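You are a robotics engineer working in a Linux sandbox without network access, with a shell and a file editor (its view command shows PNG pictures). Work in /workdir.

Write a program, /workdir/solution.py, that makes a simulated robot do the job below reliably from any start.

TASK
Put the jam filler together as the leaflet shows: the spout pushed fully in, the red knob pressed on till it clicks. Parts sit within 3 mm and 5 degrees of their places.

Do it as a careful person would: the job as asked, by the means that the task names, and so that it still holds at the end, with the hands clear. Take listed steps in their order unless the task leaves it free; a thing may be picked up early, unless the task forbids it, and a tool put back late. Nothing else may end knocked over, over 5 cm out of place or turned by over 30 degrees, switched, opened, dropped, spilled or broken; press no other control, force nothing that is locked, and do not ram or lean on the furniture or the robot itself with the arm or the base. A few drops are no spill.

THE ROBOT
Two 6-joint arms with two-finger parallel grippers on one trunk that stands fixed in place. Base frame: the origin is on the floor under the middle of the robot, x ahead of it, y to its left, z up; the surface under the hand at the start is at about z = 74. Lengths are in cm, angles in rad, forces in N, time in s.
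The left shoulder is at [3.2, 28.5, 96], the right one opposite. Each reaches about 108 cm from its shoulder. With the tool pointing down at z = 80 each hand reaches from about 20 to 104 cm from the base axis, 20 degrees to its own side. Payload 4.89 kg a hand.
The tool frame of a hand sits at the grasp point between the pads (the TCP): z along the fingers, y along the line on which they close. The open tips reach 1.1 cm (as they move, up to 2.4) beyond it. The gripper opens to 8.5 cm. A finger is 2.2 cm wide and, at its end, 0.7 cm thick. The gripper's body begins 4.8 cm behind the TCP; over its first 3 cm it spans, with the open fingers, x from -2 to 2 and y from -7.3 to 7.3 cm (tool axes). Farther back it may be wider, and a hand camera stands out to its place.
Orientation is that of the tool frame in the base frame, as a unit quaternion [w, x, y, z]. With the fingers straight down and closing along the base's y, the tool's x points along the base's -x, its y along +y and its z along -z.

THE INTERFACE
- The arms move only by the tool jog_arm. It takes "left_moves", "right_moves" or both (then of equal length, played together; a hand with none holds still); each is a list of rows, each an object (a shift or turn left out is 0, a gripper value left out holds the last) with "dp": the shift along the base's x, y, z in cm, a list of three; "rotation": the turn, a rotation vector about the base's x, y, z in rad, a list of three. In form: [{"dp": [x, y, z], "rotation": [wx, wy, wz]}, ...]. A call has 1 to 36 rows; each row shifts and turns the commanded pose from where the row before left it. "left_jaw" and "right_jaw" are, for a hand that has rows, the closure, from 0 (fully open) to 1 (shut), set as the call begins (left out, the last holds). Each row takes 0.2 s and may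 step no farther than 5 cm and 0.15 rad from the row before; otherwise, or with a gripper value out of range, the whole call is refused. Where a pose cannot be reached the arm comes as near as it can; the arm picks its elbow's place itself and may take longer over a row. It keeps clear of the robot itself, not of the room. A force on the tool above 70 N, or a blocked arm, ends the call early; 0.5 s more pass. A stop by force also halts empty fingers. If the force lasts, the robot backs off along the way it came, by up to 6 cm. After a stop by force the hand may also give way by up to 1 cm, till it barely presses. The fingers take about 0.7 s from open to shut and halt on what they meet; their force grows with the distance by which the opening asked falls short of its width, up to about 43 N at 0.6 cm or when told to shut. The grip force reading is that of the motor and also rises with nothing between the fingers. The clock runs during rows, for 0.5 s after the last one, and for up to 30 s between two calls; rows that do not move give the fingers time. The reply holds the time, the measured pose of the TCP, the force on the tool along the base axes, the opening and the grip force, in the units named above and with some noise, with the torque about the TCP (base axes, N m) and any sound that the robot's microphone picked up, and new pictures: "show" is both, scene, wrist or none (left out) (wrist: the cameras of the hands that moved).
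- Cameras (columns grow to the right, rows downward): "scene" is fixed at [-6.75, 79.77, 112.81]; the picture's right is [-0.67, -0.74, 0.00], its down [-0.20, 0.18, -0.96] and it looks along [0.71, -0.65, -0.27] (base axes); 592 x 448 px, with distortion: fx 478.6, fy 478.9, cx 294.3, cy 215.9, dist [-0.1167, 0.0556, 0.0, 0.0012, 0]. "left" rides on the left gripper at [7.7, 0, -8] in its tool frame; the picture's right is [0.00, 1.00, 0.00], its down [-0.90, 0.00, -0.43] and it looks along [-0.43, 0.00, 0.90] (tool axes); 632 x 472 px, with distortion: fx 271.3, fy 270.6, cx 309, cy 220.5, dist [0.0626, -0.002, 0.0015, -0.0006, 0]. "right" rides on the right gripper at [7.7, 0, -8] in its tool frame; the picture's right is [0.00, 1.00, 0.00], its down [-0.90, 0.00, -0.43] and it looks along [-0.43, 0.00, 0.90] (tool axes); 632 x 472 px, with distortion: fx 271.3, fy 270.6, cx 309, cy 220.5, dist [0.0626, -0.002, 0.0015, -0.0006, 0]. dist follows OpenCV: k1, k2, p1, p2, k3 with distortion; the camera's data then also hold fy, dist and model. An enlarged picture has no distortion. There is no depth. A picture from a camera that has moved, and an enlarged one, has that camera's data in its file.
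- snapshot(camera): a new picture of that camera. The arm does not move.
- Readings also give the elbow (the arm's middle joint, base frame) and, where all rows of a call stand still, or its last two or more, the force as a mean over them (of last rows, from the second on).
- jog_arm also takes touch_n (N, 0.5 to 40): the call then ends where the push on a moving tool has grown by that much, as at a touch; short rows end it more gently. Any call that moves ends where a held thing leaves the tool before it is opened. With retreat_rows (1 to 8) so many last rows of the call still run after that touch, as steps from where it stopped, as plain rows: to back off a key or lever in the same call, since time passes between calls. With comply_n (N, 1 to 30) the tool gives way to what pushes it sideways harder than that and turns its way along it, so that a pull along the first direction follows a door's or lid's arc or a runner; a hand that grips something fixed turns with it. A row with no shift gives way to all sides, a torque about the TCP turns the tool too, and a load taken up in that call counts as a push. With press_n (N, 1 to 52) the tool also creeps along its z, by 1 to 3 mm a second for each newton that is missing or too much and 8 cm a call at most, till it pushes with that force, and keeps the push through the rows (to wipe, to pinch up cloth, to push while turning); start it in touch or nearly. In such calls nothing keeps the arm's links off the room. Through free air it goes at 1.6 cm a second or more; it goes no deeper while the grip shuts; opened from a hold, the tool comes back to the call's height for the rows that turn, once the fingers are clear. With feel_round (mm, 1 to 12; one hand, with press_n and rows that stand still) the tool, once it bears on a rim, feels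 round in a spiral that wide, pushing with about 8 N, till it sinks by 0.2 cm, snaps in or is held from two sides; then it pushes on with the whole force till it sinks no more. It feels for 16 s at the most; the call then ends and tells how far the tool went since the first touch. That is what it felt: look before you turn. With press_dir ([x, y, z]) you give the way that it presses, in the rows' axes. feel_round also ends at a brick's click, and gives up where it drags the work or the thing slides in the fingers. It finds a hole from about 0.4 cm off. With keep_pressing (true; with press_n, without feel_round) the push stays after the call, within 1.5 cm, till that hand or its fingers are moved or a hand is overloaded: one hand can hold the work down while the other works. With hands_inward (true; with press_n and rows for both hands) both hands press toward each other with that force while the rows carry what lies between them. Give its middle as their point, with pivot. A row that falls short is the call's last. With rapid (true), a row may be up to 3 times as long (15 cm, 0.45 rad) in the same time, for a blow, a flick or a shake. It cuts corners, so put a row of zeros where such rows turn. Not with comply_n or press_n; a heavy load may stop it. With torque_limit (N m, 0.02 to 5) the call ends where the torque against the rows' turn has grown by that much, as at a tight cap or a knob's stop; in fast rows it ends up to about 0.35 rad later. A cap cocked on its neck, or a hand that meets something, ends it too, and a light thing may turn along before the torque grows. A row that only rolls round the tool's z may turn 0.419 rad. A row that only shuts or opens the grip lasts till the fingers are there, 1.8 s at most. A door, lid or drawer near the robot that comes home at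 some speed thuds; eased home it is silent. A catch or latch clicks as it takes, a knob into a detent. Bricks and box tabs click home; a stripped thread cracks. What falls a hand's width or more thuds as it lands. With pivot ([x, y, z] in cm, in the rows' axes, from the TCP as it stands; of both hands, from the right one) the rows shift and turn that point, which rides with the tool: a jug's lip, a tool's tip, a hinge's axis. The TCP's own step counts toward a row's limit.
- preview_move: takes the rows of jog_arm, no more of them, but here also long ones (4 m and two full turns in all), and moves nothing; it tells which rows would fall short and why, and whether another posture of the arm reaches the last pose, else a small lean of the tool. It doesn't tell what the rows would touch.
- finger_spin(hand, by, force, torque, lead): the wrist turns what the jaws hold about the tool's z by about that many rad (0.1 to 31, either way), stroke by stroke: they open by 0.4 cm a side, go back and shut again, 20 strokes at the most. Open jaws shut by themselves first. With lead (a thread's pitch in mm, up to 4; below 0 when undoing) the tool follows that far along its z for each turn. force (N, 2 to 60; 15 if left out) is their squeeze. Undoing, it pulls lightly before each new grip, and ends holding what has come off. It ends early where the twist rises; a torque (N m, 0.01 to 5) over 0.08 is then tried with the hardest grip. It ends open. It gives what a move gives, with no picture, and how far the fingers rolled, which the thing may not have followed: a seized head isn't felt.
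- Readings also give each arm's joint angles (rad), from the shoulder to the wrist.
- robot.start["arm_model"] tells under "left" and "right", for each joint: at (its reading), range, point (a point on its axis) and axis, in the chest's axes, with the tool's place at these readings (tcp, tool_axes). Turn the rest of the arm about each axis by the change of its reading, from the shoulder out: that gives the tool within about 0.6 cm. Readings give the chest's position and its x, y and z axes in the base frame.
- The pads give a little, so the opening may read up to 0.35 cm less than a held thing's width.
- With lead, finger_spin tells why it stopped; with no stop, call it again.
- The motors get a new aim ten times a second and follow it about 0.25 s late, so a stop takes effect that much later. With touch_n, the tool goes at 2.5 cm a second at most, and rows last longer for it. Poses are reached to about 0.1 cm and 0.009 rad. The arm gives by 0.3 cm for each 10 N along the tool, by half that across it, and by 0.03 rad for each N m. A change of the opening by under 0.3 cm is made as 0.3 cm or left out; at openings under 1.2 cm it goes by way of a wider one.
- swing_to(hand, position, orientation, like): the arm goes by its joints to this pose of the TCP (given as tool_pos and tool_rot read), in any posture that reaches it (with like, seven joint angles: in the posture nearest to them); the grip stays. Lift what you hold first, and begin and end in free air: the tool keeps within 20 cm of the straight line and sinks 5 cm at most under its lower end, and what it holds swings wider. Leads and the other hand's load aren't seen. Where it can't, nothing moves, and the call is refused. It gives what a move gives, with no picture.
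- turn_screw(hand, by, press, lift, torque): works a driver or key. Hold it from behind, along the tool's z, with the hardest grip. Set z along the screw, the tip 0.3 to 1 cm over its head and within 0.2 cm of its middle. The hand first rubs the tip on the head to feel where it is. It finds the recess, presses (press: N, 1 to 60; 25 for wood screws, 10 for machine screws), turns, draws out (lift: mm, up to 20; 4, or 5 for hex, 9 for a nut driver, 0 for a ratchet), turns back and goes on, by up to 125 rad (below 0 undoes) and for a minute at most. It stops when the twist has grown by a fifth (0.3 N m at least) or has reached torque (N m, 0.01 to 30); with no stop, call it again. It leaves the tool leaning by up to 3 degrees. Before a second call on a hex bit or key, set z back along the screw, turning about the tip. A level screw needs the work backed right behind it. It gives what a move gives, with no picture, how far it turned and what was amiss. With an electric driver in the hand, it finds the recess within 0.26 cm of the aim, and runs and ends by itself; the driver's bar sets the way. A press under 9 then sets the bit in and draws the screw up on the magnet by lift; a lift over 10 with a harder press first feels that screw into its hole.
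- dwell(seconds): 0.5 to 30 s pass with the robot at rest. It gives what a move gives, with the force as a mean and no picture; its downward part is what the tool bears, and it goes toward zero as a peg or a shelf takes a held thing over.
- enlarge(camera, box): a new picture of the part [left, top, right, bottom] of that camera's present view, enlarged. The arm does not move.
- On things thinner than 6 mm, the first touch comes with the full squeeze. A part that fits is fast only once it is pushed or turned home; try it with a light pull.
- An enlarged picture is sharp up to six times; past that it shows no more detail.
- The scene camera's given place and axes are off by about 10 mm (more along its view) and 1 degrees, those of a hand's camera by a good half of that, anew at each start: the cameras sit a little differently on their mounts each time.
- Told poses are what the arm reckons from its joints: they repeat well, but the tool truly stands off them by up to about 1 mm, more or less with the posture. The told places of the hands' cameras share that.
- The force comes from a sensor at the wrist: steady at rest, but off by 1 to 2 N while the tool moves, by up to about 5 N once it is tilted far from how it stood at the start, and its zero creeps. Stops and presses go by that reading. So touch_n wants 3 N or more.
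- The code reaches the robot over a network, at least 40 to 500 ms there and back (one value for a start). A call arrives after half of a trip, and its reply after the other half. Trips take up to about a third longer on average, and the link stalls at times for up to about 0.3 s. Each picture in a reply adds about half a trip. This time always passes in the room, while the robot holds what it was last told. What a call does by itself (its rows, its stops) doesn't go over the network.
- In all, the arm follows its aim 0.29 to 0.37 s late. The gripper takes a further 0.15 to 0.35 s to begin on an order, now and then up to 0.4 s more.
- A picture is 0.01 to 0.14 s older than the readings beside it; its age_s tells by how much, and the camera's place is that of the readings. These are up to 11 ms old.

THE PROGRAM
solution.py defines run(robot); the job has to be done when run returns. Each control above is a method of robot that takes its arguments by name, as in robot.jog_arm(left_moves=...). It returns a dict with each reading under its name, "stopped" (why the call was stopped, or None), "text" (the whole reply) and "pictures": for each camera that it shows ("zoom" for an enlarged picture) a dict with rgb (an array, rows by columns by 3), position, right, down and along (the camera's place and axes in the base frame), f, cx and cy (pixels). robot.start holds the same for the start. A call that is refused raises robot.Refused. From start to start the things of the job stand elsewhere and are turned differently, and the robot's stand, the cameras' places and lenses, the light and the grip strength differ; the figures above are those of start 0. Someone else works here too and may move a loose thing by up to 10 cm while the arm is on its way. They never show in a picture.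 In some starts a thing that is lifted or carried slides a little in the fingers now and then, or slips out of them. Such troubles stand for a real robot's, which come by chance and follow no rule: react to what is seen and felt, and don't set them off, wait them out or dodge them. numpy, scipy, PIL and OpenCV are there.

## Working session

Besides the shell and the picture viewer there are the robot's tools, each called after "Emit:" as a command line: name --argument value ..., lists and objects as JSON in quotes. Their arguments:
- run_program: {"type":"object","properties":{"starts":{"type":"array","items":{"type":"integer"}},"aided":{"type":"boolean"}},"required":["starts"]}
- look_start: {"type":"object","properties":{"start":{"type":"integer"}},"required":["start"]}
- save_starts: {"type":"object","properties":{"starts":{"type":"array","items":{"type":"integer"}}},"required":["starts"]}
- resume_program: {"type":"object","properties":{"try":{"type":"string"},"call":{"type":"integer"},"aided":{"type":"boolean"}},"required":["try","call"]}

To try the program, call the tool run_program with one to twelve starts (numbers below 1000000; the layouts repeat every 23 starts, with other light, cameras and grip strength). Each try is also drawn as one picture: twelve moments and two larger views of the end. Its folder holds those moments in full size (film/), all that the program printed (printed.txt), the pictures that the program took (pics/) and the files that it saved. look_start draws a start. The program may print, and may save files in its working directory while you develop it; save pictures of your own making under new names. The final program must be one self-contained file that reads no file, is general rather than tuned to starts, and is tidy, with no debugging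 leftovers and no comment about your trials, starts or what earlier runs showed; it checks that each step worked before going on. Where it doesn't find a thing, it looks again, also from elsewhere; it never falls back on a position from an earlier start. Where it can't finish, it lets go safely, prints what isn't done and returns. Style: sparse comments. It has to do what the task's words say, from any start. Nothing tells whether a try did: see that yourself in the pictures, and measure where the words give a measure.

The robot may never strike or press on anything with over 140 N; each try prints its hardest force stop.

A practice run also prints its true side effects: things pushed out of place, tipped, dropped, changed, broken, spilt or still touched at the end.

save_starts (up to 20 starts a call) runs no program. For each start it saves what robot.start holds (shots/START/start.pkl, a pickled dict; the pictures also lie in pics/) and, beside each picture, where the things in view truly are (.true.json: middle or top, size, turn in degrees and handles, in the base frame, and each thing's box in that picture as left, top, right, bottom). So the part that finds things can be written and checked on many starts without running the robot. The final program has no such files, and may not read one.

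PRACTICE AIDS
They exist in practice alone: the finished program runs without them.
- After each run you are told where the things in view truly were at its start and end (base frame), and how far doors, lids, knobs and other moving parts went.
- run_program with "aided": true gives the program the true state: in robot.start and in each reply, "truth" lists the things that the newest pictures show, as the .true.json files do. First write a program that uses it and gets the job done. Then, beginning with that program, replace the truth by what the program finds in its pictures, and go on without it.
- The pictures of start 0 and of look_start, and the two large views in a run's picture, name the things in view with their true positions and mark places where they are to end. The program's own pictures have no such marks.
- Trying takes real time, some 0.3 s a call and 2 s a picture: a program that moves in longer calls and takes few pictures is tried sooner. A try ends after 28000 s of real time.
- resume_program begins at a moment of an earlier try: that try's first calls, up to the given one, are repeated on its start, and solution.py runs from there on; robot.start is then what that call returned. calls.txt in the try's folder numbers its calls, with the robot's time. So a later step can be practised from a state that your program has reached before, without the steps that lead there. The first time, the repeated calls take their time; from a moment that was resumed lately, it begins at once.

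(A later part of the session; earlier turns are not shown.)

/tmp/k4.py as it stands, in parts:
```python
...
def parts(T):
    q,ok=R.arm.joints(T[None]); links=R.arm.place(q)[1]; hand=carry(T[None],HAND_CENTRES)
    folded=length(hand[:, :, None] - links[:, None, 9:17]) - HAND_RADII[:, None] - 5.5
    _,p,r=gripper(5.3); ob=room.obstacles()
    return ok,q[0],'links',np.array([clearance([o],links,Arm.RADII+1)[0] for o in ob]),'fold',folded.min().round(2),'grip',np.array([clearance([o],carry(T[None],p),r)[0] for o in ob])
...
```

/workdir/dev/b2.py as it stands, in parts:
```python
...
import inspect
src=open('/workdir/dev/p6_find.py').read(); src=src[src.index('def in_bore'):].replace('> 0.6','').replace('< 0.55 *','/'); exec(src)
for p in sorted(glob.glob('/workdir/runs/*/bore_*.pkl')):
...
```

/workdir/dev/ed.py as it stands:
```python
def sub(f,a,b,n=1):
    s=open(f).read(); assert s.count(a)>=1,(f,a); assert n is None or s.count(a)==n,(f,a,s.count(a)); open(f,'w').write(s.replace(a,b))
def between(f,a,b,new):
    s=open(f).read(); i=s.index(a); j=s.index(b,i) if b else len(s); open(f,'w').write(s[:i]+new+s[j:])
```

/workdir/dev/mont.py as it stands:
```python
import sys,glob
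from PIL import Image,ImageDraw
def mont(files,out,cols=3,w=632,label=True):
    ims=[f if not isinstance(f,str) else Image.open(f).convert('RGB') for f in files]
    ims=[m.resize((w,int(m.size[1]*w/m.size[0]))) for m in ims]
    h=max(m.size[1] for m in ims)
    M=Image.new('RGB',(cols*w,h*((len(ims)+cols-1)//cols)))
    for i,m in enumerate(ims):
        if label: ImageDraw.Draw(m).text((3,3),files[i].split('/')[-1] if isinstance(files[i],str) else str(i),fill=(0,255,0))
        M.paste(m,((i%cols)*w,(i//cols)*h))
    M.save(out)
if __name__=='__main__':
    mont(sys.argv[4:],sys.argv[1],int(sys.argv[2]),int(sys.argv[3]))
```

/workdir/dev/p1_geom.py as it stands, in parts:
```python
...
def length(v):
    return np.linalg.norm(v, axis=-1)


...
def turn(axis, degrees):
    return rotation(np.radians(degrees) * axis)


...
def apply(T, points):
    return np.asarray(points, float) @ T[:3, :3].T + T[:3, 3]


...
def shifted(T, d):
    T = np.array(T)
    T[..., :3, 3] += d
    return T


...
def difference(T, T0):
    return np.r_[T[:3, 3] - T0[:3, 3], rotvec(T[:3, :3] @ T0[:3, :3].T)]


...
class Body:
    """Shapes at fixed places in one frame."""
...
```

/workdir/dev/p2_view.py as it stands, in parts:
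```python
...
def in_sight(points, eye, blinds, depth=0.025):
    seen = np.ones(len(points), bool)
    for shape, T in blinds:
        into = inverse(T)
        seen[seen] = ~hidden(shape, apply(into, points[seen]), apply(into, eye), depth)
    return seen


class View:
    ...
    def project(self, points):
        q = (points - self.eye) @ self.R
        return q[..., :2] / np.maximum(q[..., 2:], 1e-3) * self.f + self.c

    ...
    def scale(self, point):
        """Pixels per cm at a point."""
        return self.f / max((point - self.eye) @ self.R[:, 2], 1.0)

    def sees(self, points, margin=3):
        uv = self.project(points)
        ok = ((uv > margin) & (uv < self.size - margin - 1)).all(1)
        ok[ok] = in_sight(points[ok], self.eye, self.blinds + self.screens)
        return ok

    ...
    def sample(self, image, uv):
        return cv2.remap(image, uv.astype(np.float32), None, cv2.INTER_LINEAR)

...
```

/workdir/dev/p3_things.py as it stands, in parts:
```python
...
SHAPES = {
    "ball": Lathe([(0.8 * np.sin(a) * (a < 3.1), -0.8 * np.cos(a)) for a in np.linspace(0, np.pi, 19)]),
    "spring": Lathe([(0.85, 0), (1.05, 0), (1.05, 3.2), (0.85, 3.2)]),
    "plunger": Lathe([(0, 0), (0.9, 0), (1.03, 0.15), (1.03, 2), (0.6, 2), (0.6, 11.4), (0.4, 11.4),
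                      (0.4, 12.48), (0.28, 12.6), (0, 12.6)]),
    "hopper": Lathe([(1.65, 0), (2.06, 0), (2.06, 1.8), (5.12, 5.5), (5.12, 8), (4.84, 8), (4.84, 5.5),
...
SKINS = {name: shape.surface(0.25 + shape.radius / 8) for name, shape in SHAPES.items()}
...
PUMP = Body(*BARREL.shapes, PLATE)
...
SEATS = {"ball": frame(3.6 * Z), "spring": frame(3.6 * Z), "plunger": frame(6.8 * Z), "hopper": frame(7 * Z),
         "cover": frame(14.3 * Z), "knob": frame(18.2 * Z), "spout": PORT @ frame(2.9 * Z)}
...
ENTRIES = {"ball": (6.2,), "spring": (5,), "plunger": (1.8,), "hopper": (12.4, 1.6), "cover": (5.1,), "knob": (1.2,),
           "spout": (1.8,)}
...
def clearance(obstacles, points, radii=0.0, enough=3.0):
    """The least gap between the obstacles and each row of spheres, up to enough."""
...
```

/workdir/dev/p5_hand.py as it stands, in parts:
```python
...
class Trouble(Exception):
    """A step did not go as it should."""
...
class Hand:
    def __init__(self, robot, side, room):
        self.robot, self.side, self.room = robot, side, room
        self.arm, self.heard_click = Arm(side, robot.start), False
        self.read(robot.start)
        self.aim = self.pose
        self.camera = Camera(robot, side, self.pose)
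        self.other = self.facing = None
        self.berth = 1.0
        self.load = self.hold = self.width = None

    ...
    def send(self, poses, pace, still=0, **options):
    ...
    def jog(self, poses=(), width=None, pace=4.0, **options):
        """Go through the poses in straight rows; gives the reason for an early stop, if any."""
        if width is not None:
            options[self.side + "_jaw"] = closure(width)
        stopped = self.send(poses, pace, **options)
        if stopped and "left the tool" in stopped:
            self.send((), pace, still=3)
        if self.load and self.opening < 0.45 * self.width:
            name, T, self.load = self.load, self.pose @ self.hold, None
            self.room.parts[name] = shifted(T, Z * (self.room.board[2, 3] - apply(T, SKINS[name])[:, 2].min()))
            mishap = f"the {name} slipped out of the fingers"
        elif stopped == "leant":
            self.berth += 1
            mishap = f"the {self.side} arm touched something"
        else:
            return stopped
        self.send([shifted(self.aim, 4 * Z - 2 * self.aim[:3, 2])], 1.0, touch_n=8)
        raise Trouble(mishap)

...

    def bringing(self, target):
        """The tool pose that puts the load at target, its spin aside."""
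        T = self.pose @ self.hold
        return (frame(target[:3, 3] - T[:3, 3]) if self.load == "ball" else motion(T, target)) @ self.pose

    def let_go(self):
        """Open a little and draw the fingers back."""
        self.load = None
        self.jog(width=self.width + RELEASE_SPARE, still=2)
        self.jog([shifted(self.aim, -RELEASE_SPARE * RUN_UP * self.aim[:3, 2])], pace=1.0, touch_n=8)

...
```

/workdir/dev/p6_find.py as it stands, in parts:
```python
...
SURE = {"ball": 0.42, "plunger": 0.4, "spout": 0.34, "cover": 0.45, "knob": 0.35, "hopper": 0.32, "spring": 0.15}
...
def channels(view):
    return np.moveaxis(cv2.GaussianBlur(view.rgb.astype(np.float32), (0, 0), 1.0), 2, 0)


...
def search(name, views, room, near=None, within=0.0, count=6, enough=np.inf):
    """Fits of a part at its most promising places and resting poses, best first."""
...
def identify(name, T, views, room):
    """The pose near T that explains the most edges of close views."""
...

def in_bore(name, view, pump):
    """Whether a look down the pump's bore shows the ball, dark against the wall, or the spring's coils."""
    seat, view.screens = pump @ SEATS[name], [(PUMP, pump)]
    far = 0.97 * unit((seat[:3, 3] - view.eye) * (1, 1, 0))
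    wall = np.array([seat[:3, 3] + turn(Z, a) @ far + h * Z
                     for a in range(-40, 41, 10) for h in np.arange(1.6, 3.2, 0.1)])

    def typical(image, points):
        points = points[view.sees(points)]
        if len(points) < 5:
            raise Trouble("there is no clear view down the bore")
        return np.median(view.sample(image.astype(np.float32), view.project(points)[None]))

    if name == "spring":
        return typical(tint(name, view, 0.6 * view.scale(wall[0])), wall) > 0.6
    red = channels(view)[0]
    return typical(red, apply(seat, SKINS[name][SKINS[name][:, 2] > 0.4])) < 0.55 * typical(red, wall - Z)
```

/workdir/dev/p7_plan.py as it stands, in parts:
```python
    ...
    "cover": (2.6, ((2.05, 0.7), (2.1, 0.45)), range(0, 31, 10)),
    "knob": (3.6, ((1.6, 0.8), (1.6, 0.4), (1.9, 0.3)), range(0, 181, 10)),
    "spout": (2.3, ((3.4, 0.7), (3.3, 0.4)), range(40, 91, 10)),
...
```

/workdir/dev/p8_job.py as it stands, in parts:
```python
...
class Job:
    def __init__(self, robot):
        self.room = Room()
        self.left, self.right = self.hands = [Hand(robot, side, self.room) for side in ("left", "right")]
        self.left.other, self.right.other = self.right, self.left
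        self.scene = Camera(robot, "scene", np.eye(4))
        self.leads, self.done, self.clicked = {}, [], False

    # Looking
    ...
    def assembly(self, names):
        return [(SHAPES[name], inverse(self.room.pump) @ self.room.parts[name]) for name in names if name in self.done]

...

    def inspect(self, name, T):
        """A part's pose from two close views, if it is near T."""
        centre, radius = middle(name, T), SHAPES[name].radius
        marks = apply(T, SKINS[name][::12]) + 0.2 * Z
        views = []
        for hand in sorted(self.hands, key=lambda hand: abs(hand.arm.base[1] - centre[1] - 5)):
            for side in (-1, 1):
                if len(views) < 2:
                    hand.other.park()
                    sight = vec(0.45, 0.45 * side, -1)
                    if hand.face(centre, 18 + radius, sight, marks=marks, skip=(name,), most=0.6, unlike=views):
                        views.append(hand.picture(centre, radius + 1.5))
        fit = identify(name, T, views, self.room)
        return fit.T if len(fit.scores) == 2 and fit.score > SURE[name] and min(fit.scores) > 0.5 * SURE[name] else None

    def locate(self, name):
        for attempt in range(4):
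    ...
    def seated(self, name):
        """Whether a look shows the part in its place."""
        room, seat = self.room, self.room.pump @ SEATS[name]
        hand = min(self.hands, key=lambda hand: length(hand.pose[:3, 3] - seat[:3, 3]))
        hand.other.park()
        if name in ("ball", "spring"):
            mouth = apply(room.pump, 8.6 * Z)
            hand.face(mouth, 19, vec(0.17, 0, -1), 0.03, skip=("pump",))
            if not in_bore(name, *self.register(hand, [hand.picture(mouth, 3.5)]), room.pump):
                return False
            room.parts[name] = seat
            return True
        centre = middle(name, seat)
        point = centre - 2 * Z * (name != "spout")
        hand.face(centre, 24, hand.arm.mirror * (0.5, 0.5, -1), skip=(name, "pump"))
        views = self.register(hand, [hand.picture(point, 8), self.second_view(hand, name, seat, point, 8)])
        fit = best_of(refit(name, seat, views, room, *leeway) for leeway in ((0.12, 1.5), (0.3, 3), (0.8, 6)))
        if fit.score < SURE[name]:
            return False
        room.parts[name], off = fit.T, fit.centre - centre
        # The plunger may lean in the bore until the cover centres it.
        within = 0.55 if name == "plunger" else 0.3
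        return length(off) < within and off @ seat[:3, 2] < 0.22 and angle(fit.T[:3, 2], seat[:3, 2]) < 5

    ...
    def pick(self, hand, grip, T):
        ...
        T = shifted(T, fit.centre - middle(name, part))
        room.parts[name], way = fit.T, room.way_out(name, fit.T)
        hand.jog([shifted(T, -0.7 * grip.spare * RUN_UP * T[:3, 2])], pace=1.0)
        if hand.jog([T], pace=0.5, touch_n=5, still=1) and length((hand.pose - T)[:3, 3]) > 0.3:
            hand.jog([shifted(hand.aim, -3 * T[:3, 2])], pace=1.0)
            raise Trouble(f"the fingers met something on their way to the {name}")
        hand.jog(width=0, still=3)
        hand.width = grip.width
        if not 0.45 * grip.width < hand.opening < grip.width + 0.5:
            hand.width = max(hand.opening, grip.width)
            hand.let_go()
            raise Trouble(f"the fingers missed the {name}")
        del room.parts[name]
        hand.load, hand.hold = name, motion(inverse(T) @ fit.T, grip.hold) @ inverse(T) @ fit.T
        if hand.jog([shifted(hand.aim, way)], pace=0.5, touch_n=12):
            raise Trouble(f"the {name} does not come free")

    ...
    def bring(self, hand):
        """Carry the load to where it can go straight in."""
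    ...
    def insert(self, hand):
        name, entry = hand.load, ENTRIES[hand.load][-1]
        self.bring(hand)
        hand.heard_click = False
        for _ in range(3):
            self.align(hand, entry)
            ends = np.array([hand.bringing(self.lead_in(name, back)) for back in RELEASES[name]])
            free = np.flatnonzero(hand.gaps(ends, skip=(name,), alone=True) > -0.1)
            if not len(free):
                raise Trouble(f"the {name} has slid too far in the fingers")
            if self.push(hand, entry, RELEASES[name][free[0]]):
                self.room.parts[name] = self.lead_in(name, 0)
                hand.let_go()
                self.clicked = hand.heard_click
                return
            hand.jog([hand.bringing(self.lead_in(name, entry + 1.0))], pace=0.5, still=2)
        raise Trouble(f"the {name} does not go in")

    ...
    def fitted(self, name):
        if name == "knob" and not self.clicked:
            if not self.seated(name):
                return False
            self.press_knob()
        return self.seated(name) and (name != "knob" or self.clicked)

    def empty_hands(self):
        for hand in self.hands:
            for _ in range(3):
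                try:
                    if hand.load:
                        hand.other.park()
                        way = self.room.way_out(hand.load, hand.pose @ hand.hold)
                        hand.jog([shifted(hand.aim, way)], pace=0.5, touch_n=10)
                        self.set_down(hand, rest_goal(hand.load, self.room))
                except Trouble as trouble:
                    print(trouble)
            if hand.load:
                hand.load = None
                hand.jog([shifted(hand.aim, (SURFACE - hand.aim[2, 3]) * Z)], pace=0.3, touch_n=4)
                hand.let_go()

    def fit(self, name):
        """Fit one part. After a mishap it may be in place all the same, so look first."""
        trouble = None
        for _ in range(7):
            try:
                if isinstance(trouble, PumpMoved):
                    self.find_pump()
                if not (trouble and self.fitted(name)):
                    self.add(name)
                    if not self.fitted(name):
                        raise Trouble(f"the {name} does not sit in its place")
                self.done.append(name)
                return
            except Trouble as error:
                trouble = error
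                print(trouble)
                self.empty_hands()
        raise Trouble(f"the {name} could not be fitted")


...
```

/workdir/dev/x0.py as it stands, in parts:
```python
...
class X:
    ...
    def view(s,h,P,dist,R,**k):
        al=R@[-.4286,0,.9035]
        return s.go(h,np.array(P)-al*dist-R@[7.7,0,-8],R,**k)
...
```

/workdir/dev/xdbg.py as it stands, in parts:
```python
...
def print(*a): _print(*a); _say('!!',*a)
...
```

```bash
cd /workdir; cat dev/ed.py dev/k1.py dev/x13.py; python3 - <<'E'
import glob,re,collections
d=collections.defaultdict(list)
for f in glob.glob('runs/0[2-4]*/dbg.txt'):
    cur=None
    for l in open(f):
        m=re.search(r'plan (\w+):\w+ w([\d.]+)',l)
        if m: cur=(m[1],m[2])
        m=re.search(r'picked .* open ([\d.]+)',l)
        if m and cur: d[cur].append(float(m[1]))
import numpy as np
for k,v in d.items(): print(k,len(v),np.percentile(v,[0,2,50,98,100]).round(2))
E
ls runs | tail -30
```

```text
def sub(f,a,b,n=1):
    s=open(f).read(); assert s.count(a)>=1,(f,a); assert n is None or s.count(a)==n,(f,a,s.count(a)); open(f,'w').write(s.replace(a,b))
def between(f,a,b,new):
    s=open(f).read(); i=s.index(a); j=s.index(b,i) if b else len(s); open(f,'w').write(s[:i]+new+s[j:])
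exec(open('/workdir/dev/off.py').read())
class FakeRobot:
    def __init__(s,i=0): s.start=pickle.load(open(f'/workdir/shots/{i}/start.pkl','rb')); s.Refused=KeyError
def load(f):
    d=pickle.load(open(f,'rb')); job=Job(FakeRobot()); r=job.room
    r.board,r.pump,r.leaflet,r.parts,r.surveyed=d['board'],d['pump'],d['leaflet'],dict(d['parts']),True
    for h,(p,o) in zip(job.hands,d['hands']): h.pose=h.aim=p; h.opening=o
    views=[]
    for png,f_,c,T in d['views']:
        views.append(View(dict(rgb=cv2.imdecode(png,1),f=f_,cx=c[0],cy=c[1],position=T[:3,3],right=T[:3,0],down=T[:3,1],along=T[:3,2])))
    return d,job,views
if __name__=='__main__':
    d,job,views=load(sys.argv[1]); r=job.room; r.parts['knob']=d['fit']
    hand,g,T=choose('knob',job.hands,r,seat_goal('knob',r))
    print(hand.side,T.round(2)); q=hand.arm.joints(T[None])[0]; print(q.round(2))
    L=hand.arm.place(q)[1][0]
    for p,rad in zip(L,Arm.RADII): print(p.round(1),rad,{n:round(float(SHAPES[n].distance(apply(inverse(P),p))-rad),1) for n,P in r.parts.items() if n in('plunger','cover','hopper')})

_DROP={'plunger','hopper','spout'}
_reach=Hand.reach
def _drop(self,poses,**k):
    if self.load in _DROP and len(poses)>3:
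        _DROP.discard(self.load)
        n=min(len(poses)-1,2+int(self.camera.focal*1000+len(_DROP)*3)%9)
        self.send(poses[:n],3.0); self.send((),1,still=3,**{self.side+'_jaw':closure(self.width+1.2)})
        _say('!! forced drop of',self.load,'at',_r((self.pose@self.hold-self.room.board)[:3,3],1))
        self.jog(width=0,still=5)
    return _reach(self,poses,**k)
Hand.reach=_drop
('ball', '1.6') 84 [1.56 1.58 1.6  1.61 1.61]
('spring', '2.1') 87 [1.99 1.99 2.03 2.05 2.05]
('plunger', '1.2') 90 [1.16 1.18 1.2  1.22 1.22]
('hopper', '4.12') 23 [4.03 4.03 4.08 4.19 4.2 ]
('cover', '2.6') 79 [2.51 2.51 2.56 2.6  2.61]
('knob', '3.6') 92 [3.46 3.46 3.52 3.61 3.67]
('spout', '2.3') 78 [2.26 2.27 2.28 2.31 2.32]
('hopper', '0.4') 66 [0.48 0.48 0.54 0.57 0.57]
042_start220
042_start221
042_start222
042_start223
042_start224
043_start225
043_start226
043_start227
043_start228
043_start229
043_start230
043_start231
043_start232
044_start233
044_start234
044_start235
044_start236
044_start237
044_start238
044_start239
044_start240
045_start241
045_start242
045_start243
045_start244
045_start245
045_start246
045_start247
046_start246
047_start247
```

```bash
cd /workdir/dev; python3 - <<'E'
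from ed import *
sub('p6_find.py','''def in_bore(name, view, pump):''','''def plain_top(T, view):
    """Whether a view shows the cover's plain top at T, and not the bare hopper, whose rim is much the same."""
    points = apply(T, np.array([turn(Z, a) @ (r, 0, 1) for a in range(0, 360, 5) for r in np.arange(1.6, 5, 0.1)]))
    points = points[view.sees(points) & in_sight(points, view.eye, [(SHAPES["cover"], T)])]
    if len(points) < 300:
        return False
    uv = view.project(points)[None]
    relief = view.sample(np.sqrt(view.tensor[..., 0] + view.tensor[..., 2]), uv).mean()
    return relief * view.scale(points[0]) < 0.55 * np.median(view.sample(channels(view)[1], uv))


def in_bore(name, view, pump):''')
sub('p8_job.py','''        fit = identify(name, T, views, self.room)
        return fit.T if len(fit.scores) == 2 and fit.score > SURE[name] and min(fit.scores) > 0.5 * SURE[name] else None
''','''        fit = identify(name, T, views, self.room)
        clear = len(fit.scores) == 2 and min(fit.scores) > 0.5 * SURE[name]
        return fit.T if clear and self.credible(name, fit) else None
''')
sub('p8_job.py','''    def inspect(self, name, T):''','''    def credible(self, name, fit):
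        """Whether a close fit is the part itself: it meets enough edges and cuts into nothing that is fitted."""
        stack = Body(*PUMP.shapes, *self.assembly(("plunger", "hopper", "cover", "knob")))
        gap = clearance([(stack, self.room.pump)], apply(fit.T, SKINS[name]))
        on_hopper = name == "cover" and length((fit.T - self.room.pump @ SEATS[name])[:3, 3]) < 5
        return fit.score > SURE[name] and gap > -0.6 and (not on_hopper or plain_top(fit.T, fit.views[0]))

    def inspect(self, name, T):''')
sub('p8_job.py','''        if fit.score < SURE[name]:
            return False
        room.parts[name], off''','''        if not self.credible(name, fit):
            return False
        room.parts[name], off''')
sub('p8_job.py','''if not 0.45 * grip.width < hand.opening < grip.width + 0.5:''','''if not max(0.45 * grip.width, grip.width - 0.45) < hand.opening < grip.width + 0.4:''')
sub('p8_job.py','''        self.leads, self.done, self.clicked = {}, [], False
''','''        self.leads, self.done, self.offered, self.clicked = {}, [], None, False
''')
sub('p8_job.py','''        name, entry = hand.load, ENTRIES[hand.load][-1]
        self.bring(hand)''','''        name, entry = hand.load, ENTRIES[hand.load][-1]
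        self.offered = name
        self.bring(hand)''')
sub('p8_job.py','''if not (trouble and self.fitted(name)):''','''if not (self.offered == name and self.fitted(name)):''')
sub('p8_job.py','''    def empty_hands(self):
        for hand in self.hands:
            for _ in range(3):''','''    def empty_hands(self):
        for hand in self.hands:
            hand.wary = True
            for _ in range(3):''')
sub('p8_job.py','''                hand.let_go()

    def fit(self, name):''','''                hand.let_go()
            hand.wary = False

    def fit(self, name):''')
sub('p5_hand.py','''        self.berth = 1.0
''','''        self.berth, self.wary = 1.0, False
''')
between('p5_hand.py','''            mishap = f"the {name} slipped''','''    def bringing(''','''            self.recoil(f"the {name} slipped out of the fingers")
        if stopped == "leant":
            self.berth += 1
            self.recoil(f"the {self.side} arm touched something")
        return stopped

    def recoil(self, mishap):
        self.send([shifted(self.aim, 4 * Z - 2 * self.aim[:3, 2])], 1.0, touch_n=8)
        raise Trouble(mishap)

    def reach(self, poses, pace):
        """Go through free air, and insist on arriving; a wary hand stops at a touch."""
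        goal, options = poses[-1], {"touch_n": 15} if self.wary else {}
        for _ in range(2):
            stopped = self.jog(poses, pace=pace, **options)
            miss = length(difference(self.pose, goal) * np.repeat((1, 12), 3))
            if not stopped and miss < 0.4:
                return
            if stopped or miss > 2 or length(np.array(self.reply[self.side + "_ft_force"])) > 15:
                break
            poses, pace, options = [goal], 1.0, {"touch_n": 8, "still": 2}
        self.recoil(f"the {self.side} arm did not arrive ({stopped})")

''')
sub('p7_plan.py','''"knob": (3.6, ((1.6, 0.8), (1.6, 0.4), (1.9, 0.3)), range(0, 181, 10)),''','''"knob": (3.6, ((1.6, 1.3), (1.6, 0.8), (1.6, 0.4), (1.9, 0.3)), range(0, 181, 10)),''')
E
grep -n "def length" -A3 p1_geom.py; grep -n "self.reach\|\.reach(" p*.py; sed -n 1,60p off.py; cat g4.py; cat lg.py
```

```text
29:def length(v):
30-    return np.linalg.norm(v, axis=-1)
31-
32-
p5_hand.py:216:        self.reach(stops[1:], pace=pace)
import sys,json,glob,pickle,os
for f in sorted(glob.glob('/workdir/dev/p[0-9]_*.py')): exec(compile(open(f).read(),f,'exec'))
from PIL import Image
sys.path.insert(0,'/workdir/dev')
from mont import mont
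def loadpic(path):
    d=json.load(open(path[:-4]+'.json')); d['rgb']=np.array(Image.open(path).convert('RGB')); return d
def draw(v,items,step=.12,col=(0,255,0)):
    im=v.rgb.copy()
    for shape,T in items:
        p,uv,n=v.outline(shape,T,step)
        for a in uv: cv2.circle(im,(int(a[0]*16),int(a[1]*16)),12,col,-1,cv2.LINE_AA,4)
    return Image.fromarray(im)
from scipy.spatial import cKDTree
def joint(build,P,sig,views,hands,mounts,msig=(.6,.012),vsig=(.02,.0005),sched=(12,8,6,4,3,2,1.5,1.2,1,1),step=.15,verbose=True):
    """build(P)->(shape,T); sig: dict of prior sigmas; mounts dict hand->T (updated if msig)"""
    P=dict(P); keys=[k for k in P if sig.get(k,0)>0]; H=sorted(set(hands)); mounts=dict(mounts)
    dv=[np.eye(4) for v in views]
    nk=len(keys); n=nk+6*len(H)+6*len(views)
    S=np.r_[[sig[k] for k in keys],np.tile(np.repeat(msig,3),len(H)),np.tile(np.repeat(vsig,3),len(views))]+1e-9
    tot=np.zeros(n)
    for sigma in sched:
        cache={}
        Js,St,Of=[],[],[]
        for i,(v,h) in enumerate(zip(views,hands)):
            v.remount(mounts[h]@dv[i])
            tag=getattr(v,'tag',None)
            if tag not in cache:
                b=(lambda p:build(p,tag)) if tag else build
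                cache[tag]=b(P),[b({**P,k:P[k]+1e-3}) if not tag or k.startswith(tag+'_') else None for k in keys]
            (shape,T),pert=cache[tag]
            step=12/v.scale(apply(T,shape.centre))*.6
            p,uv,nr=v.outline(shape,T,step)
            J=np.zeros((len(p),n))
            for j,pp in enumerate(pert):
                if pp is None: continue
                s2,T2=pp
                q=apply(T2,s2.edges(apply(inverse(T2),v.eye),step)[0])
                d,ix=cKDTree(q).query(p)
                J[:,j]=np.where(d<.02,((v.project(q[ix])-uv)*nr).sum(1)/1e-3,0)
            G=-v.slopes(p,nr,v.eye); G=np.hstack([G[:,:3]@v.R,G[:,3:]@v.R])
            J[:,nk+6*H.index(h):][:,:6]=G
            Gc=-v.slopes(p,nr,p.mean(0)+0*v.eye)
            J[:,nk+6*len(H)+6*i:][:,:6]=G
            st,of=v.crossings(uv,nr,int(4*sigma+6)); Js.append(J);St.append(st);Of.append(of)
        J,st,of=np.vstack(Js)*S,np.vstack(St),np.vstack(Of); d=np.zeros(n)
        for it in range(10):
            miss=of-(J@d)[:,None]; pull=st*np.exp(-.5*(miss/sigma)**2); pk=np.arange(len(J)),pull.argmax(1); w=pull[pk]/max(1,sigma)**2*.3
            d+=np.linalg.solve(J.T@(J*w[:,None])+np.eye(n),J.T@(w*miss[pk])-tot-d)
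        tot+=d; d=d*S
        for j,k in enumerate(keys): P[k]+=d[j]
        for j,h in enumerate(H): e=d[nk+6*j:][:6]; mounts[h]=mounts[h]@frame(e[:3],rotation(e[3:]))
        for i in range(len(views)): e=d[nk+6*len(H)+6*i:][:6]; dv[i]=dv[i]@frame(e[:3],rotation(e[3:]))
    for i,(v,h) in enumerate(zip(views,hands)): v.remount(mounts[h]@dv[i])
    if verbose:
        print('score',pull[pk].mean().round(3),{k:round(float(P[k]),3) for k in keys})
        if msig[0]>0:
            for h in H: print(h,np.round(difference(mounts[h],np.eye(4)),4))
            print('view err',np.round([difference(x,np.eye(4))[:3] for x in dv],3).tolist())
    return P,mounts
exec(open('/workdir/dev/g1.py').read().split("def show")[0])
LEGS=[]
def home(h): h.load=None; h.opening=8.5; h.pose=h.aim=frame(h.arm.base + h.arm.mirror * (34, 10, 12), DOWN)
def travel(self,goal,path=None):
    path=self.route(goal) if path is None else path
    if path is None: raise Trouble('no route')
    T=np.vstack(path); assert np.abs(T[0]-self.aim).max()<.02 and np.abs(T[-1]-goal).max()<1e-4 and np.abs(np.diff(T,axis=0)).max()<4,(np.abs(T[0]-self.aim).max(),np.abs(T[-1]-goal).max(),np.abs(np.diff(T,axis=0)).max())
    LEGS.append(len(path))
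    self.pose=self.aim=goal
Hand.travel=travel
def do(plan,goal,name,room):
    h,g,T=plan; a=g.hold[:3,2]; s=f"{name}:{h.side[0]} w{g.width} th{np.degrees(np.arctan2(a[0],-a[2])):.0f} sp{g.spare:.0f} p{g.price:.1f}"
    try:
        h.opening=g.width+g.spare; h.travel(shifted(T,-g.spare*RUN_UP*T[:3,2]))
        way=room.way_out(name,room.parts[name]); del room.parts[name]; h.pose=h.aim=shifted(T,way); h.load,h.hold,h.width,h.opening=name,g.hold,g.width,g.width
        P=goal.approach(h); room.parts[name]=P@g.hold; h.load=None; h.pose=h.aim=shifted(P,-3.6*P[:3,2]); h.opening+=1.2
        if goal.way[2]!=4: room.parts[name]=room.pump@SEATS[name]
        h.travel(frame(h.arm.base + h.arm.mirror * (34, 10, 12), DOWN))
    except Trouble as e: s+=' FAIL '+str(e)
    home(h); return s
for d in sys.argv[1:]:
    room=true_room(d); L,R=Hand(Rb,'left',room),Hand(Rb,'right',room); L.other,R.other=R,L; home(L); home(R)
    out=[]; t0=time.time()
    for name in SHAPES:
        for k in range(3):
            goal=seat_goal(name,room); plan=choose(name,(L,R),room,goal)
            if plan:
                s=do(plan,goal,name,room); out+=[s]*(plan[1].price>.9 or 'FAIL' in s or k>0); break
            goal=rest_goal(name,room); plan=choose(name,(L,R),room,goal)
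            if not plan: out.append(name+' NONE'); break
            out.append('REGRASP '+do(plan,goal,name,room))
        room.parts[name]=room.pump@SEATS[name]
    print(int(d.split('start')[1])%23,f'{time.time()-t0:.0f}s',''.join(map(str,LEGS[-21:])),' | '.join(out),flush=True)
import sys,re,os,glob
# lg.py rundir... : only the unusual lines
for d in sys.argv[1:]:
    f=d+'/dbg.txt' if os.path.exists(d+'/dbg.txt') else d+'/printed.txt'
    print('==',d.split('/')[-1]); out=[]
    for l in open(f):
        l=l.rstrip()
        if not l.strip(): continue
        nums=lambda key:[float(x) for x in re.search(key+r' ?\[([^\]]*)\]',l).group(1).split(',') if x.strip()]
        big=lambda key,t: key+'[' in l.replace(key+' [',key+'[') and max(map(abs,nums(key)))>t
        if 'watch' in l or ' scene' in l or 'likely' in l or ('ready' in l and not big('off',.13)): continue
        if ' stock' in l: l=l[:l.index('stock')+5]+' '+','.join(re.findall(r"'(\w+)'",l))
        elif 'inspect' in l and 'True' in l:
            if min(nums('True'))>(.17 if 'spring' in l else .4) and not big('err',.35): continue
        elif 'seated' in l and 'True' in l: continue
        elif 'plan' in l:
            if re.search(r'p0\.[0-3]|hopper.*th-40|spout.*th60',l): continue
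        elif 'picked' in l:
            if float(l.split('picked')[1].split()[0])>.22 and not big('moved',.35): continue
        elif 'aligned' in l:
            if min(nums('aligned \w+'))>(.17 if 'spring' in l else .35) and not big('err',.25) and not big('dhold',.35): continue
        elif 'pushed True' in l or 'pressed True' in l: continue
        elif ' miss ' in l:
            if 'touch_n' in l or not big(r'miss \w+'.replace(r'\w+','left' if 'left' in l else 'right'),.25): continue
        elif ' jog ' in l and ('snap' in l or re.search(r'row (1[5-9]|[23]\d).*touch',l)): continue
        print(l.replace('stopped in ','').replace(', ',',')[:170])
```

```bash
cd /workdir; cat runs/044_start233/printed.txt; ls runs/045_start242 runs/045_start242/pics | head -150 | tr '\n' ' '; cat runs/045_start242/printed.txt; cat runs/*_start219/dbg.txt | grep -n -i "knob" | head -40
```

```text
runs/045_start242: calls.txt film film.png pics printed.txt solution.py  runs/045_start242/pics: 000_left.json 000_left.png 000_right.json 000_right.png 000_scene.json 000_scene.png 001_zoom.json 001_zoom.png 002_zoom.json 002_zoom.png 007_zoom.json 007_zoom.png 010_zoom.json 010_zoom.png 012_zoom.json 012_zoom.png 015_zoom.json 015_zoom.png 017_zoom.json 017_zoom.png 020_zoom.json 020_zoom.png 022_zoom.json 022_zoom.png 025_zoom.json 025_zoom.png 030_zoom.json 030_zoom.png 032_zoom.json 032_zoom.png 035_zoom.json 035_zoom.png 037_zoom.json 037_zoom.png 040_zoom.json 040_zoom.png 043_zoom.json 043_zoom.png 045_zoom.json 045_zoom.png 048_zoom.json 048_zoom.png 051_zoom.json 051_zoom.png 052_zoom.json 052_zoom.png 055_zoom.json 055_zoom.png 057_zoom.json 057_zoom.png 062_zoom.json 062_zoom.png 070_zoom.json 070_zoom.png 071_zoom.json 071_zoom.png 073_zoom.json 073_zoom.png 074_zoom.json 074_zoom.png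 082_zoom.json 082_zoom.png 086_zoom.json 086_zoom.png 088_zoom.json 088_zoom.png 093_zoom.json 093_zoom.png 101_zoom.json 101_zoom.png 102_zoom.json 102_zoom.png 105_zoom.json 105_zoom.png 106_zoom.json 106_zoom.png 115_zoom.json 115_zoom.png 119_zoom.json 119_zoom.png 121_zoom.json 121_zoom.png 126_zoom.json 126_zoom.png 133_zoom.json 133_zoom.png 134_zoom.json 134_zoom.png 137_zoom.json 137_zoom.png 138_zoom.json 138_zoom.png 147_zoom.json 147_zoom.png 149_zoom.json 149_zoom.png 153_zoom.json 153_zoom.png 155_zoom.json 155_zoom.png 159_zoom.json 159_zoom.png 165_zoom.json 165_zoom.png 166_zoom.json 166_zoom.png 175_zoom.json 175_zoom.png 177_zoom.json 177_zoom.png 180_zoom.json 180_zoom.png 182_zoom.json 182_zoom.png 186_zoom.json 186_zoom.png 192_zoom.json 192_zoom.png 193_zoom.json 193_zoom.png 197_zoom.json 197_zoom.png 198_zoom.json 198_zoom.png 206_zoom.json 206_zoom.png 208_zoom.json 208_zoom.png 211_zoom.json 211_zoom.png 213_zoom.json 213_zoom.png 217_zoom.json 217_zoom.png 223_zoom.json 223_zoom.png 224_zoom.json 224_zoom.png 227_zoom.json 227_zoom.png 228_zoom.json no clear way for the hopper
the knob is not where it was
the knob is not where it was
1:[38 60s] stock {'ball': ([-12.0, 13.0, 1.8], 0), 'plunger': ([3.0, 12.0, 6.3], 0), 'spout': ([-13.5, 1.1, 1.9], 90), 'cover': ([-14.5, -24.5, 1.2], 10), 'knob': ([-1.1, 30.6, 0.3], 6), 'hopper': ([14.5, -17.8, 2.5], 60), 'spring': ([3.8, 25.8, 1.6], 2)}
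2:[38 60s]   likely {'ball': 0.76, 'plunger': 0.61, 'spout': 0.27, 'cover': 0.83, 'knob': 0.64, 'hopper': 0.59, 'spring': 0.22}
64:[171 416s] stock {'spout': ([-13.4, 1.1, 1.9], 90), 'cover': ([-14.6, -24.5, 1.2], 10), 'knob': ([-1.1, 30.5, 0.3], 7), 'hopper': ([14.8, -3.8, 2.8], 180)}
65:[171 416s]   likely {'spout': 0.25, 'cover': 0.81, 'knob': 0.64, 'hopper': 0.64}
102:[244 649s] inspect knob True [0.68, 0.69] [-1.1, 30.6, 0.5] [-0.01, 0.68, -0.74] err[0.1, 0.11, -0.01] tilt 137/137 alt 0.66
103:[244 649s] plan knob:right w3.6 th150 sp2 p2.5 z[0.2, 0.2, -1.0]
105:[247 671s] !! the knob is not where it was
107:[250 676s] seated knob False [0.16, 0.06] [-0.24, -0.12, -0.5] 5.7 err[0.93, -30.62, 18.78] tilt 6/137
109:[256 695s] inspect knob True [0.69, 0.73] [-1.0, 30.5, 0.5] [-0.01, 0.68, -0.74] err[0.15, 0.05, 0.03] tilt 137/137 alt 0.57
110:[256 695s] plan knob:right w3.6 th150 sp2 p2.5 z[0.2, 0.3, -0.9]
115:[271 752s] inspect knob True [0.7, 0.8] [-9.2, -15.9, 1.8] [-0.77, 0.64, 0.0] err[0.03, 0.02, 0.08] tilt 90/90 alt 0.33
116:[271 752s] plan knob:right w3.6 th-30 sp2 p0.4 z[0.7, -0.6, -0.5]
120:[282 782s] aligned knob [0.54, 0.53] dhold [-0.06, -0.01, -0.13] 0.7 err[0.02, -0.02, 0.07] tilt 1/1 far
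122:[285 785s] aligned knob [0.62, 0.41] dhold [0.03, 0.01, -0.03] 0.6 err[0.01, 0.06, 0.12] tilt 1/0 close
129:[292 801s] seated knob True [0.91, 0.8] [0.02, -0.01, 0.19] 0.2 err[-0.01, -0.01, 0.07] tilt 0/0
133:[300 819s] seated knob True [0.9, 0.78] [-0.03, -0.0, 0.1] 0.4 err[0.04, -0.0, 0.08] tilt 0/0
```

```bash
cd /workdir; sed -n 100,122p runs/*_start219/dbg.txt; ls runs/*_start219 | grep -E "o2[4-7]|d2"; d=$(ls -d runs/*_start219); python3 dev/mont.py /tmp/a.png 2 632 $d/o247_trouble.jpg $d/o25[89]_pick* $d/o26*_pick* 2>&1 | tail -2
```

```text
[242 645s]    miss left [-0.12, 0.05, -0.03] [0.002, 0.0, -0.0] 18 {'pace': 4.2}
[243 649s]    miss right [-0.17, 0.01, 0.04] [-0.001, 0.001, -0.005] 17 {'pace': 4.2}
[244 649s] inspect knob True [0.68, 0.69] [-1.1, 30.6, 0.5] [-0.01, 0.68, -0.74] err[0.1, 0.11, -0.01] tilt 137/137 alt 0.66
[244 649s] plan knob:right w3.6 th150 sp2 p2.5 z[0.2, 0.2, -1.0]
[247 671s]   last fit []
[247 671s] !! the knob is not where it was
[250 676s]   watch [(0.73, 136, [-0.04, -0.04, -0.03]), (0.66, 172, [0.0, 0.0, 0.0])] 
[250 676s] seated knob False [0.16, 0.06] [-0.24, -0.12, -0.5] 5.7 err[0.93, -30.62, 18.78] tilt 6/137
[252 686s]    miss left [0.12, -0.07, 0.12] [0.005, -0.0, -0.001] 19 {'pace': 4.2}
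[256 695s] inspect knob True [0.69, 0.73] [-1.0, 30.5, 0.5] [-0.01, 0.68, -0.74] err[0.15, 0.05, 0.03] tilt 137/137 alt 0.57
[256 695s] plan knob:right w3.6 th150 sp2 p2.5 z[0.2, 0.3, -0.9]
[263 725s] picked 0.48 moved [-0.06, -0.09, 0.0] open 3.48 28.2
[264 735s]    miss right [0.02, 0.09, 0.1] [-0.006, -0.002, -0.001] 36 {'pace': 3.0}
[265 742s]    jog right F [0.7, 0.3, 1.9] open 3.48 stopped in row 33 (right hand): touch []
[267 746s] set down
[271 752s] inspect knob True [0.7, 0.8] [-9.2, -15.9, 1.8] [-0.77, 0.64, 0.0] err[0.03, 0.02, 0.08] tilt 90/90 alt 0.33
[271 752s] plan knob:right w3.6 th-30 sp2 p0.4 z[0.7, -0.6, -0.5]
[273 765s]    miss right [-0.05, 0.01, -0.14] [0.001, 0.0, 0.006] 16 {'pace': 4.2}
[278 773s] picked 0.67 moved [-0.02, -0.12, 0.01] open 3.48 27.4
[282 782s]   watch [(0.7, 48, [-0.02, -0.04, -0.01]), (0.62, 147, [0.0, -0.02, 0.01])] 
[282 782s] aligned knob [0.54, 0.53] dhold [-0.06, -0.01, -0.13] 0.7 err[0.02, -0.02, 0.07] tilt 1/1 far
[285 785s]   watch [(0.71, 48, [-0.01, -0.02, -0.01]), (0.61, 141, [0.0, -0.01, 0.01])] 
[285 785s] aligned knob [0.62, 0.41] dhold [0.03, 0.01, -0.03] 0.6 err[0.01, 0.06, 0.12] tilt 1/0 close
d244_inspect_knob.pkl
d256_inspect_knob.pkl
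d271_inspect_knob.pkl
o244_inspect_knob.jpg
o247_trouble.jpg
o250_seated_knob.jpg
o256_inspect_knob.jpg
o263_pick_knob.jpg
o271_inspect_knob.jpg
o278_pick_knob.jpg
    fp = builtins.open(filename, "rb")
FileNotFoundError: [Errno 2] No such file or directory: 'runs/042_start219/o25[89]_pick*'
```

View /tmp/a.png

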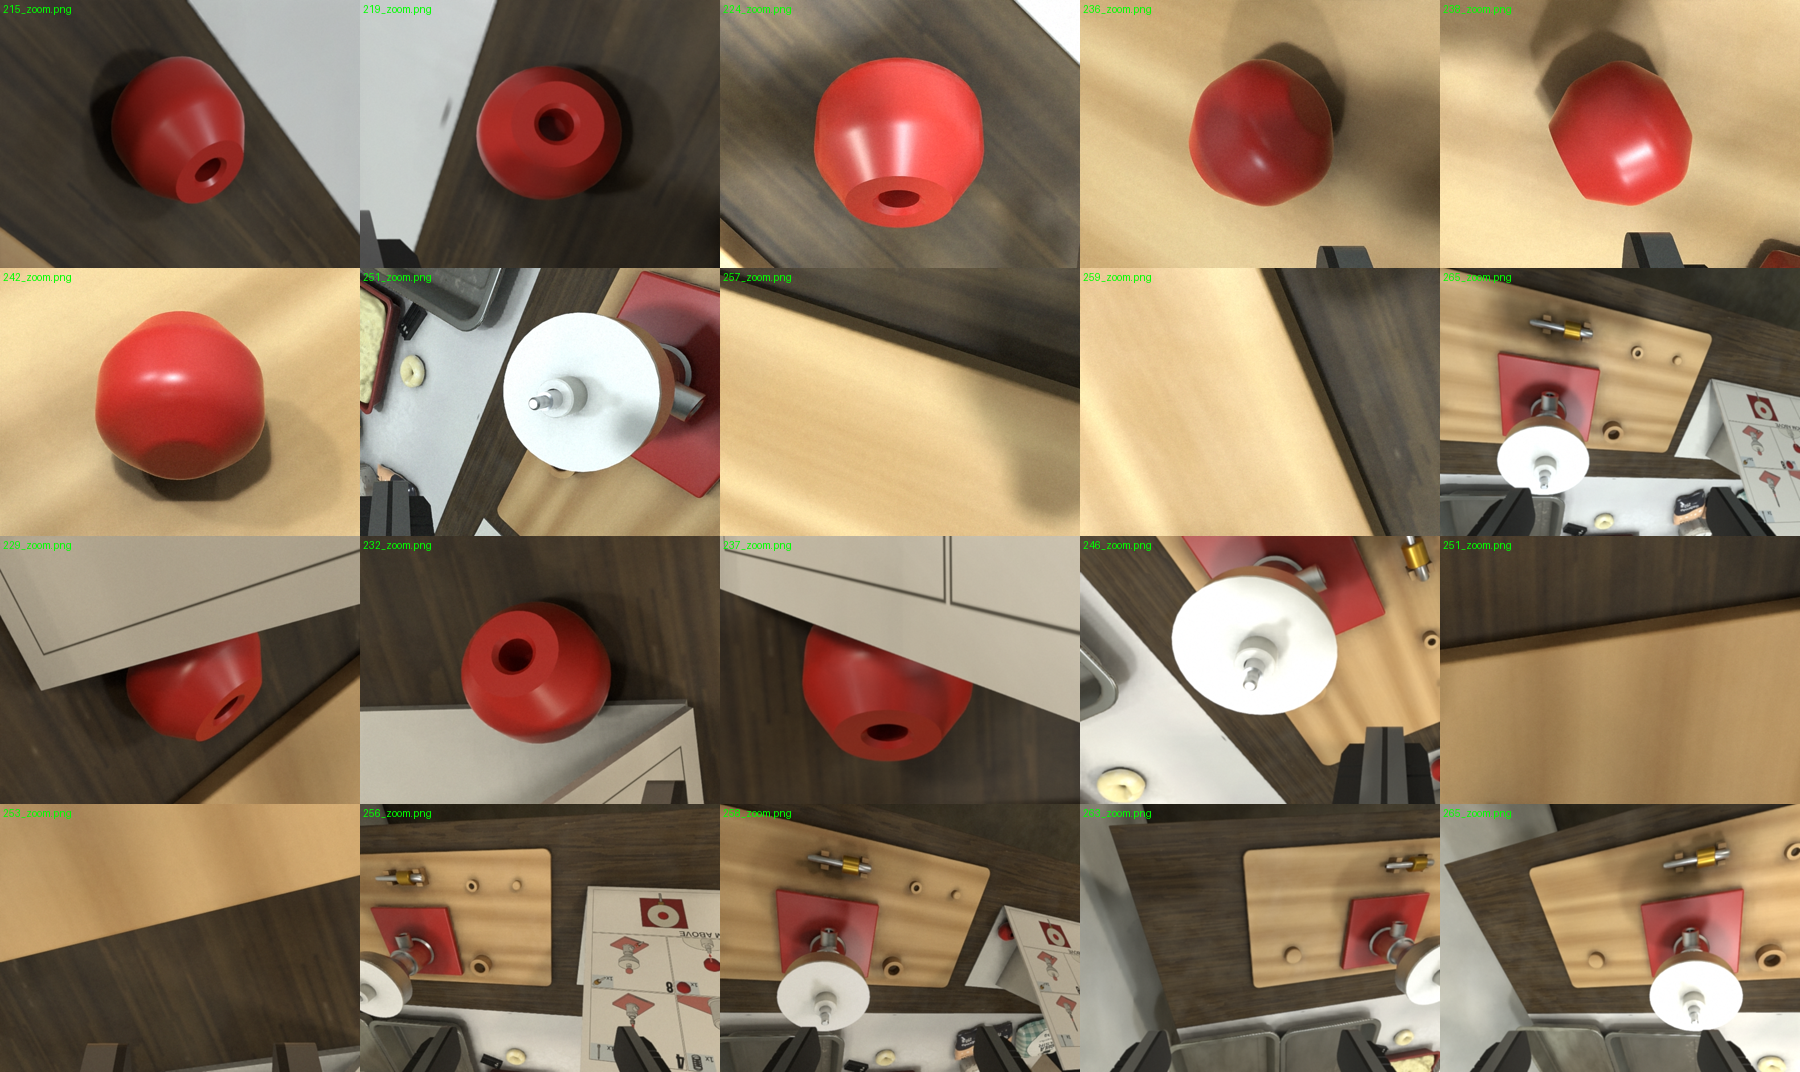

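```bash
cd /workdir; d=runs/042_start219; python3 dev/mont.py /tmp/b.png 3 500 $d/o247_trouble.jpg $d/o263_pick_knob.jpg $d/pics/244_zoom.png $(ls runs/045_start242/pics/2[5-9]*zoom.png | head -21) 2>&1 | tail -2; grep -n "" runs/045_start242/calls.txt | sed -n 236,290p | cut -c1-100
```

```text
    fp = builtins.open(filename, "rb")
FileNotFoundError: [Errno 2] No such file or directory: 'runs/042_start219/pics/244_zoom.png'
236:236 784.0 s jog_arm
237:237 784.3 s enlarge
238:238 807.5 s jog_arm
239:239 813.6 s jog_arm
240:240 814.0 s enlarge
241:241 815.6 s jog_arm
242:242 818.4 s jog_arm
243:243 821.2 s jog_arm
244:244 822.9 s jog_arm
245:245 832.3 s jog_arm
246:246 839.2 s jog_arm
247:247 840.9 s jog_arm
248:248 843.2 s jog_arm
249:249 846.8 s jog_arm
250:250 847.0 s enlarge
251:251 849.8 s jog_arm
252:252 850.1 s enlarge
253:253 859.9 s jog_arm
254:254 865.1 s jog_arm
255:255 865.4 s enlarge
256:256 866.9 s jog_arm
257:257 869.8 s jog_arm
258:258 871.6 s jog_arm
259:259 873.3 s jog_arm
260:260 878.5 s jog_arm
261:261 883.3 s jog_arm
262:262 883.7 s enlarge
263:263 884.1 s enlarge
264:264 886.7 s jog_arm
265:265 892.2 s jog_arm
266:266 892.6 s enlarge
267:267 893.1 s enlarge
268:268 895.5 s jog_arm
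269:269 899.7 s jog_arm
270:270 901.4 s jog_arm
271:271 903.7 s jog_arm
272:272 909.0 s jog_arm
273:273 912.0 s jog_arm
274:274 912.3 s enlarge
275:275 918.0 s jog_arm
276:276 918.4 s enlarge
277:277 924.8 s jog_arm
278:278 927.4 s jog_arm
279:279 929.5 s jog_arm
280:280 931.4 s jog_arm
281:281 936.7 s jog_arm
282:282 938.4 s jog_arm
283:283 941.1 s jog_arm
284:284 941.4 s enlarge
285:285 947.2 s jog_arm
286:286 947.5 s enlarge
287:287 954.3 s jog_arm
288:288 957.4 s jog_arm
289:289 957.7 s enlarge
290:290 960.5 s jog_arm
```

```bash
cd /workdir; d=runs/042_start219; python3 dev/mont.py /tmp/b.png 5 360 $d/o247_trouble.jpg $d/o263_pick_knob.jpg $(ls runs/045_start242/pics/{20[6-9],21[0-9],22[0-9],23[0-9],240}_zoom.png 2>/dev/null) 2>&1 | tail -2
```

```text
(no output)
```

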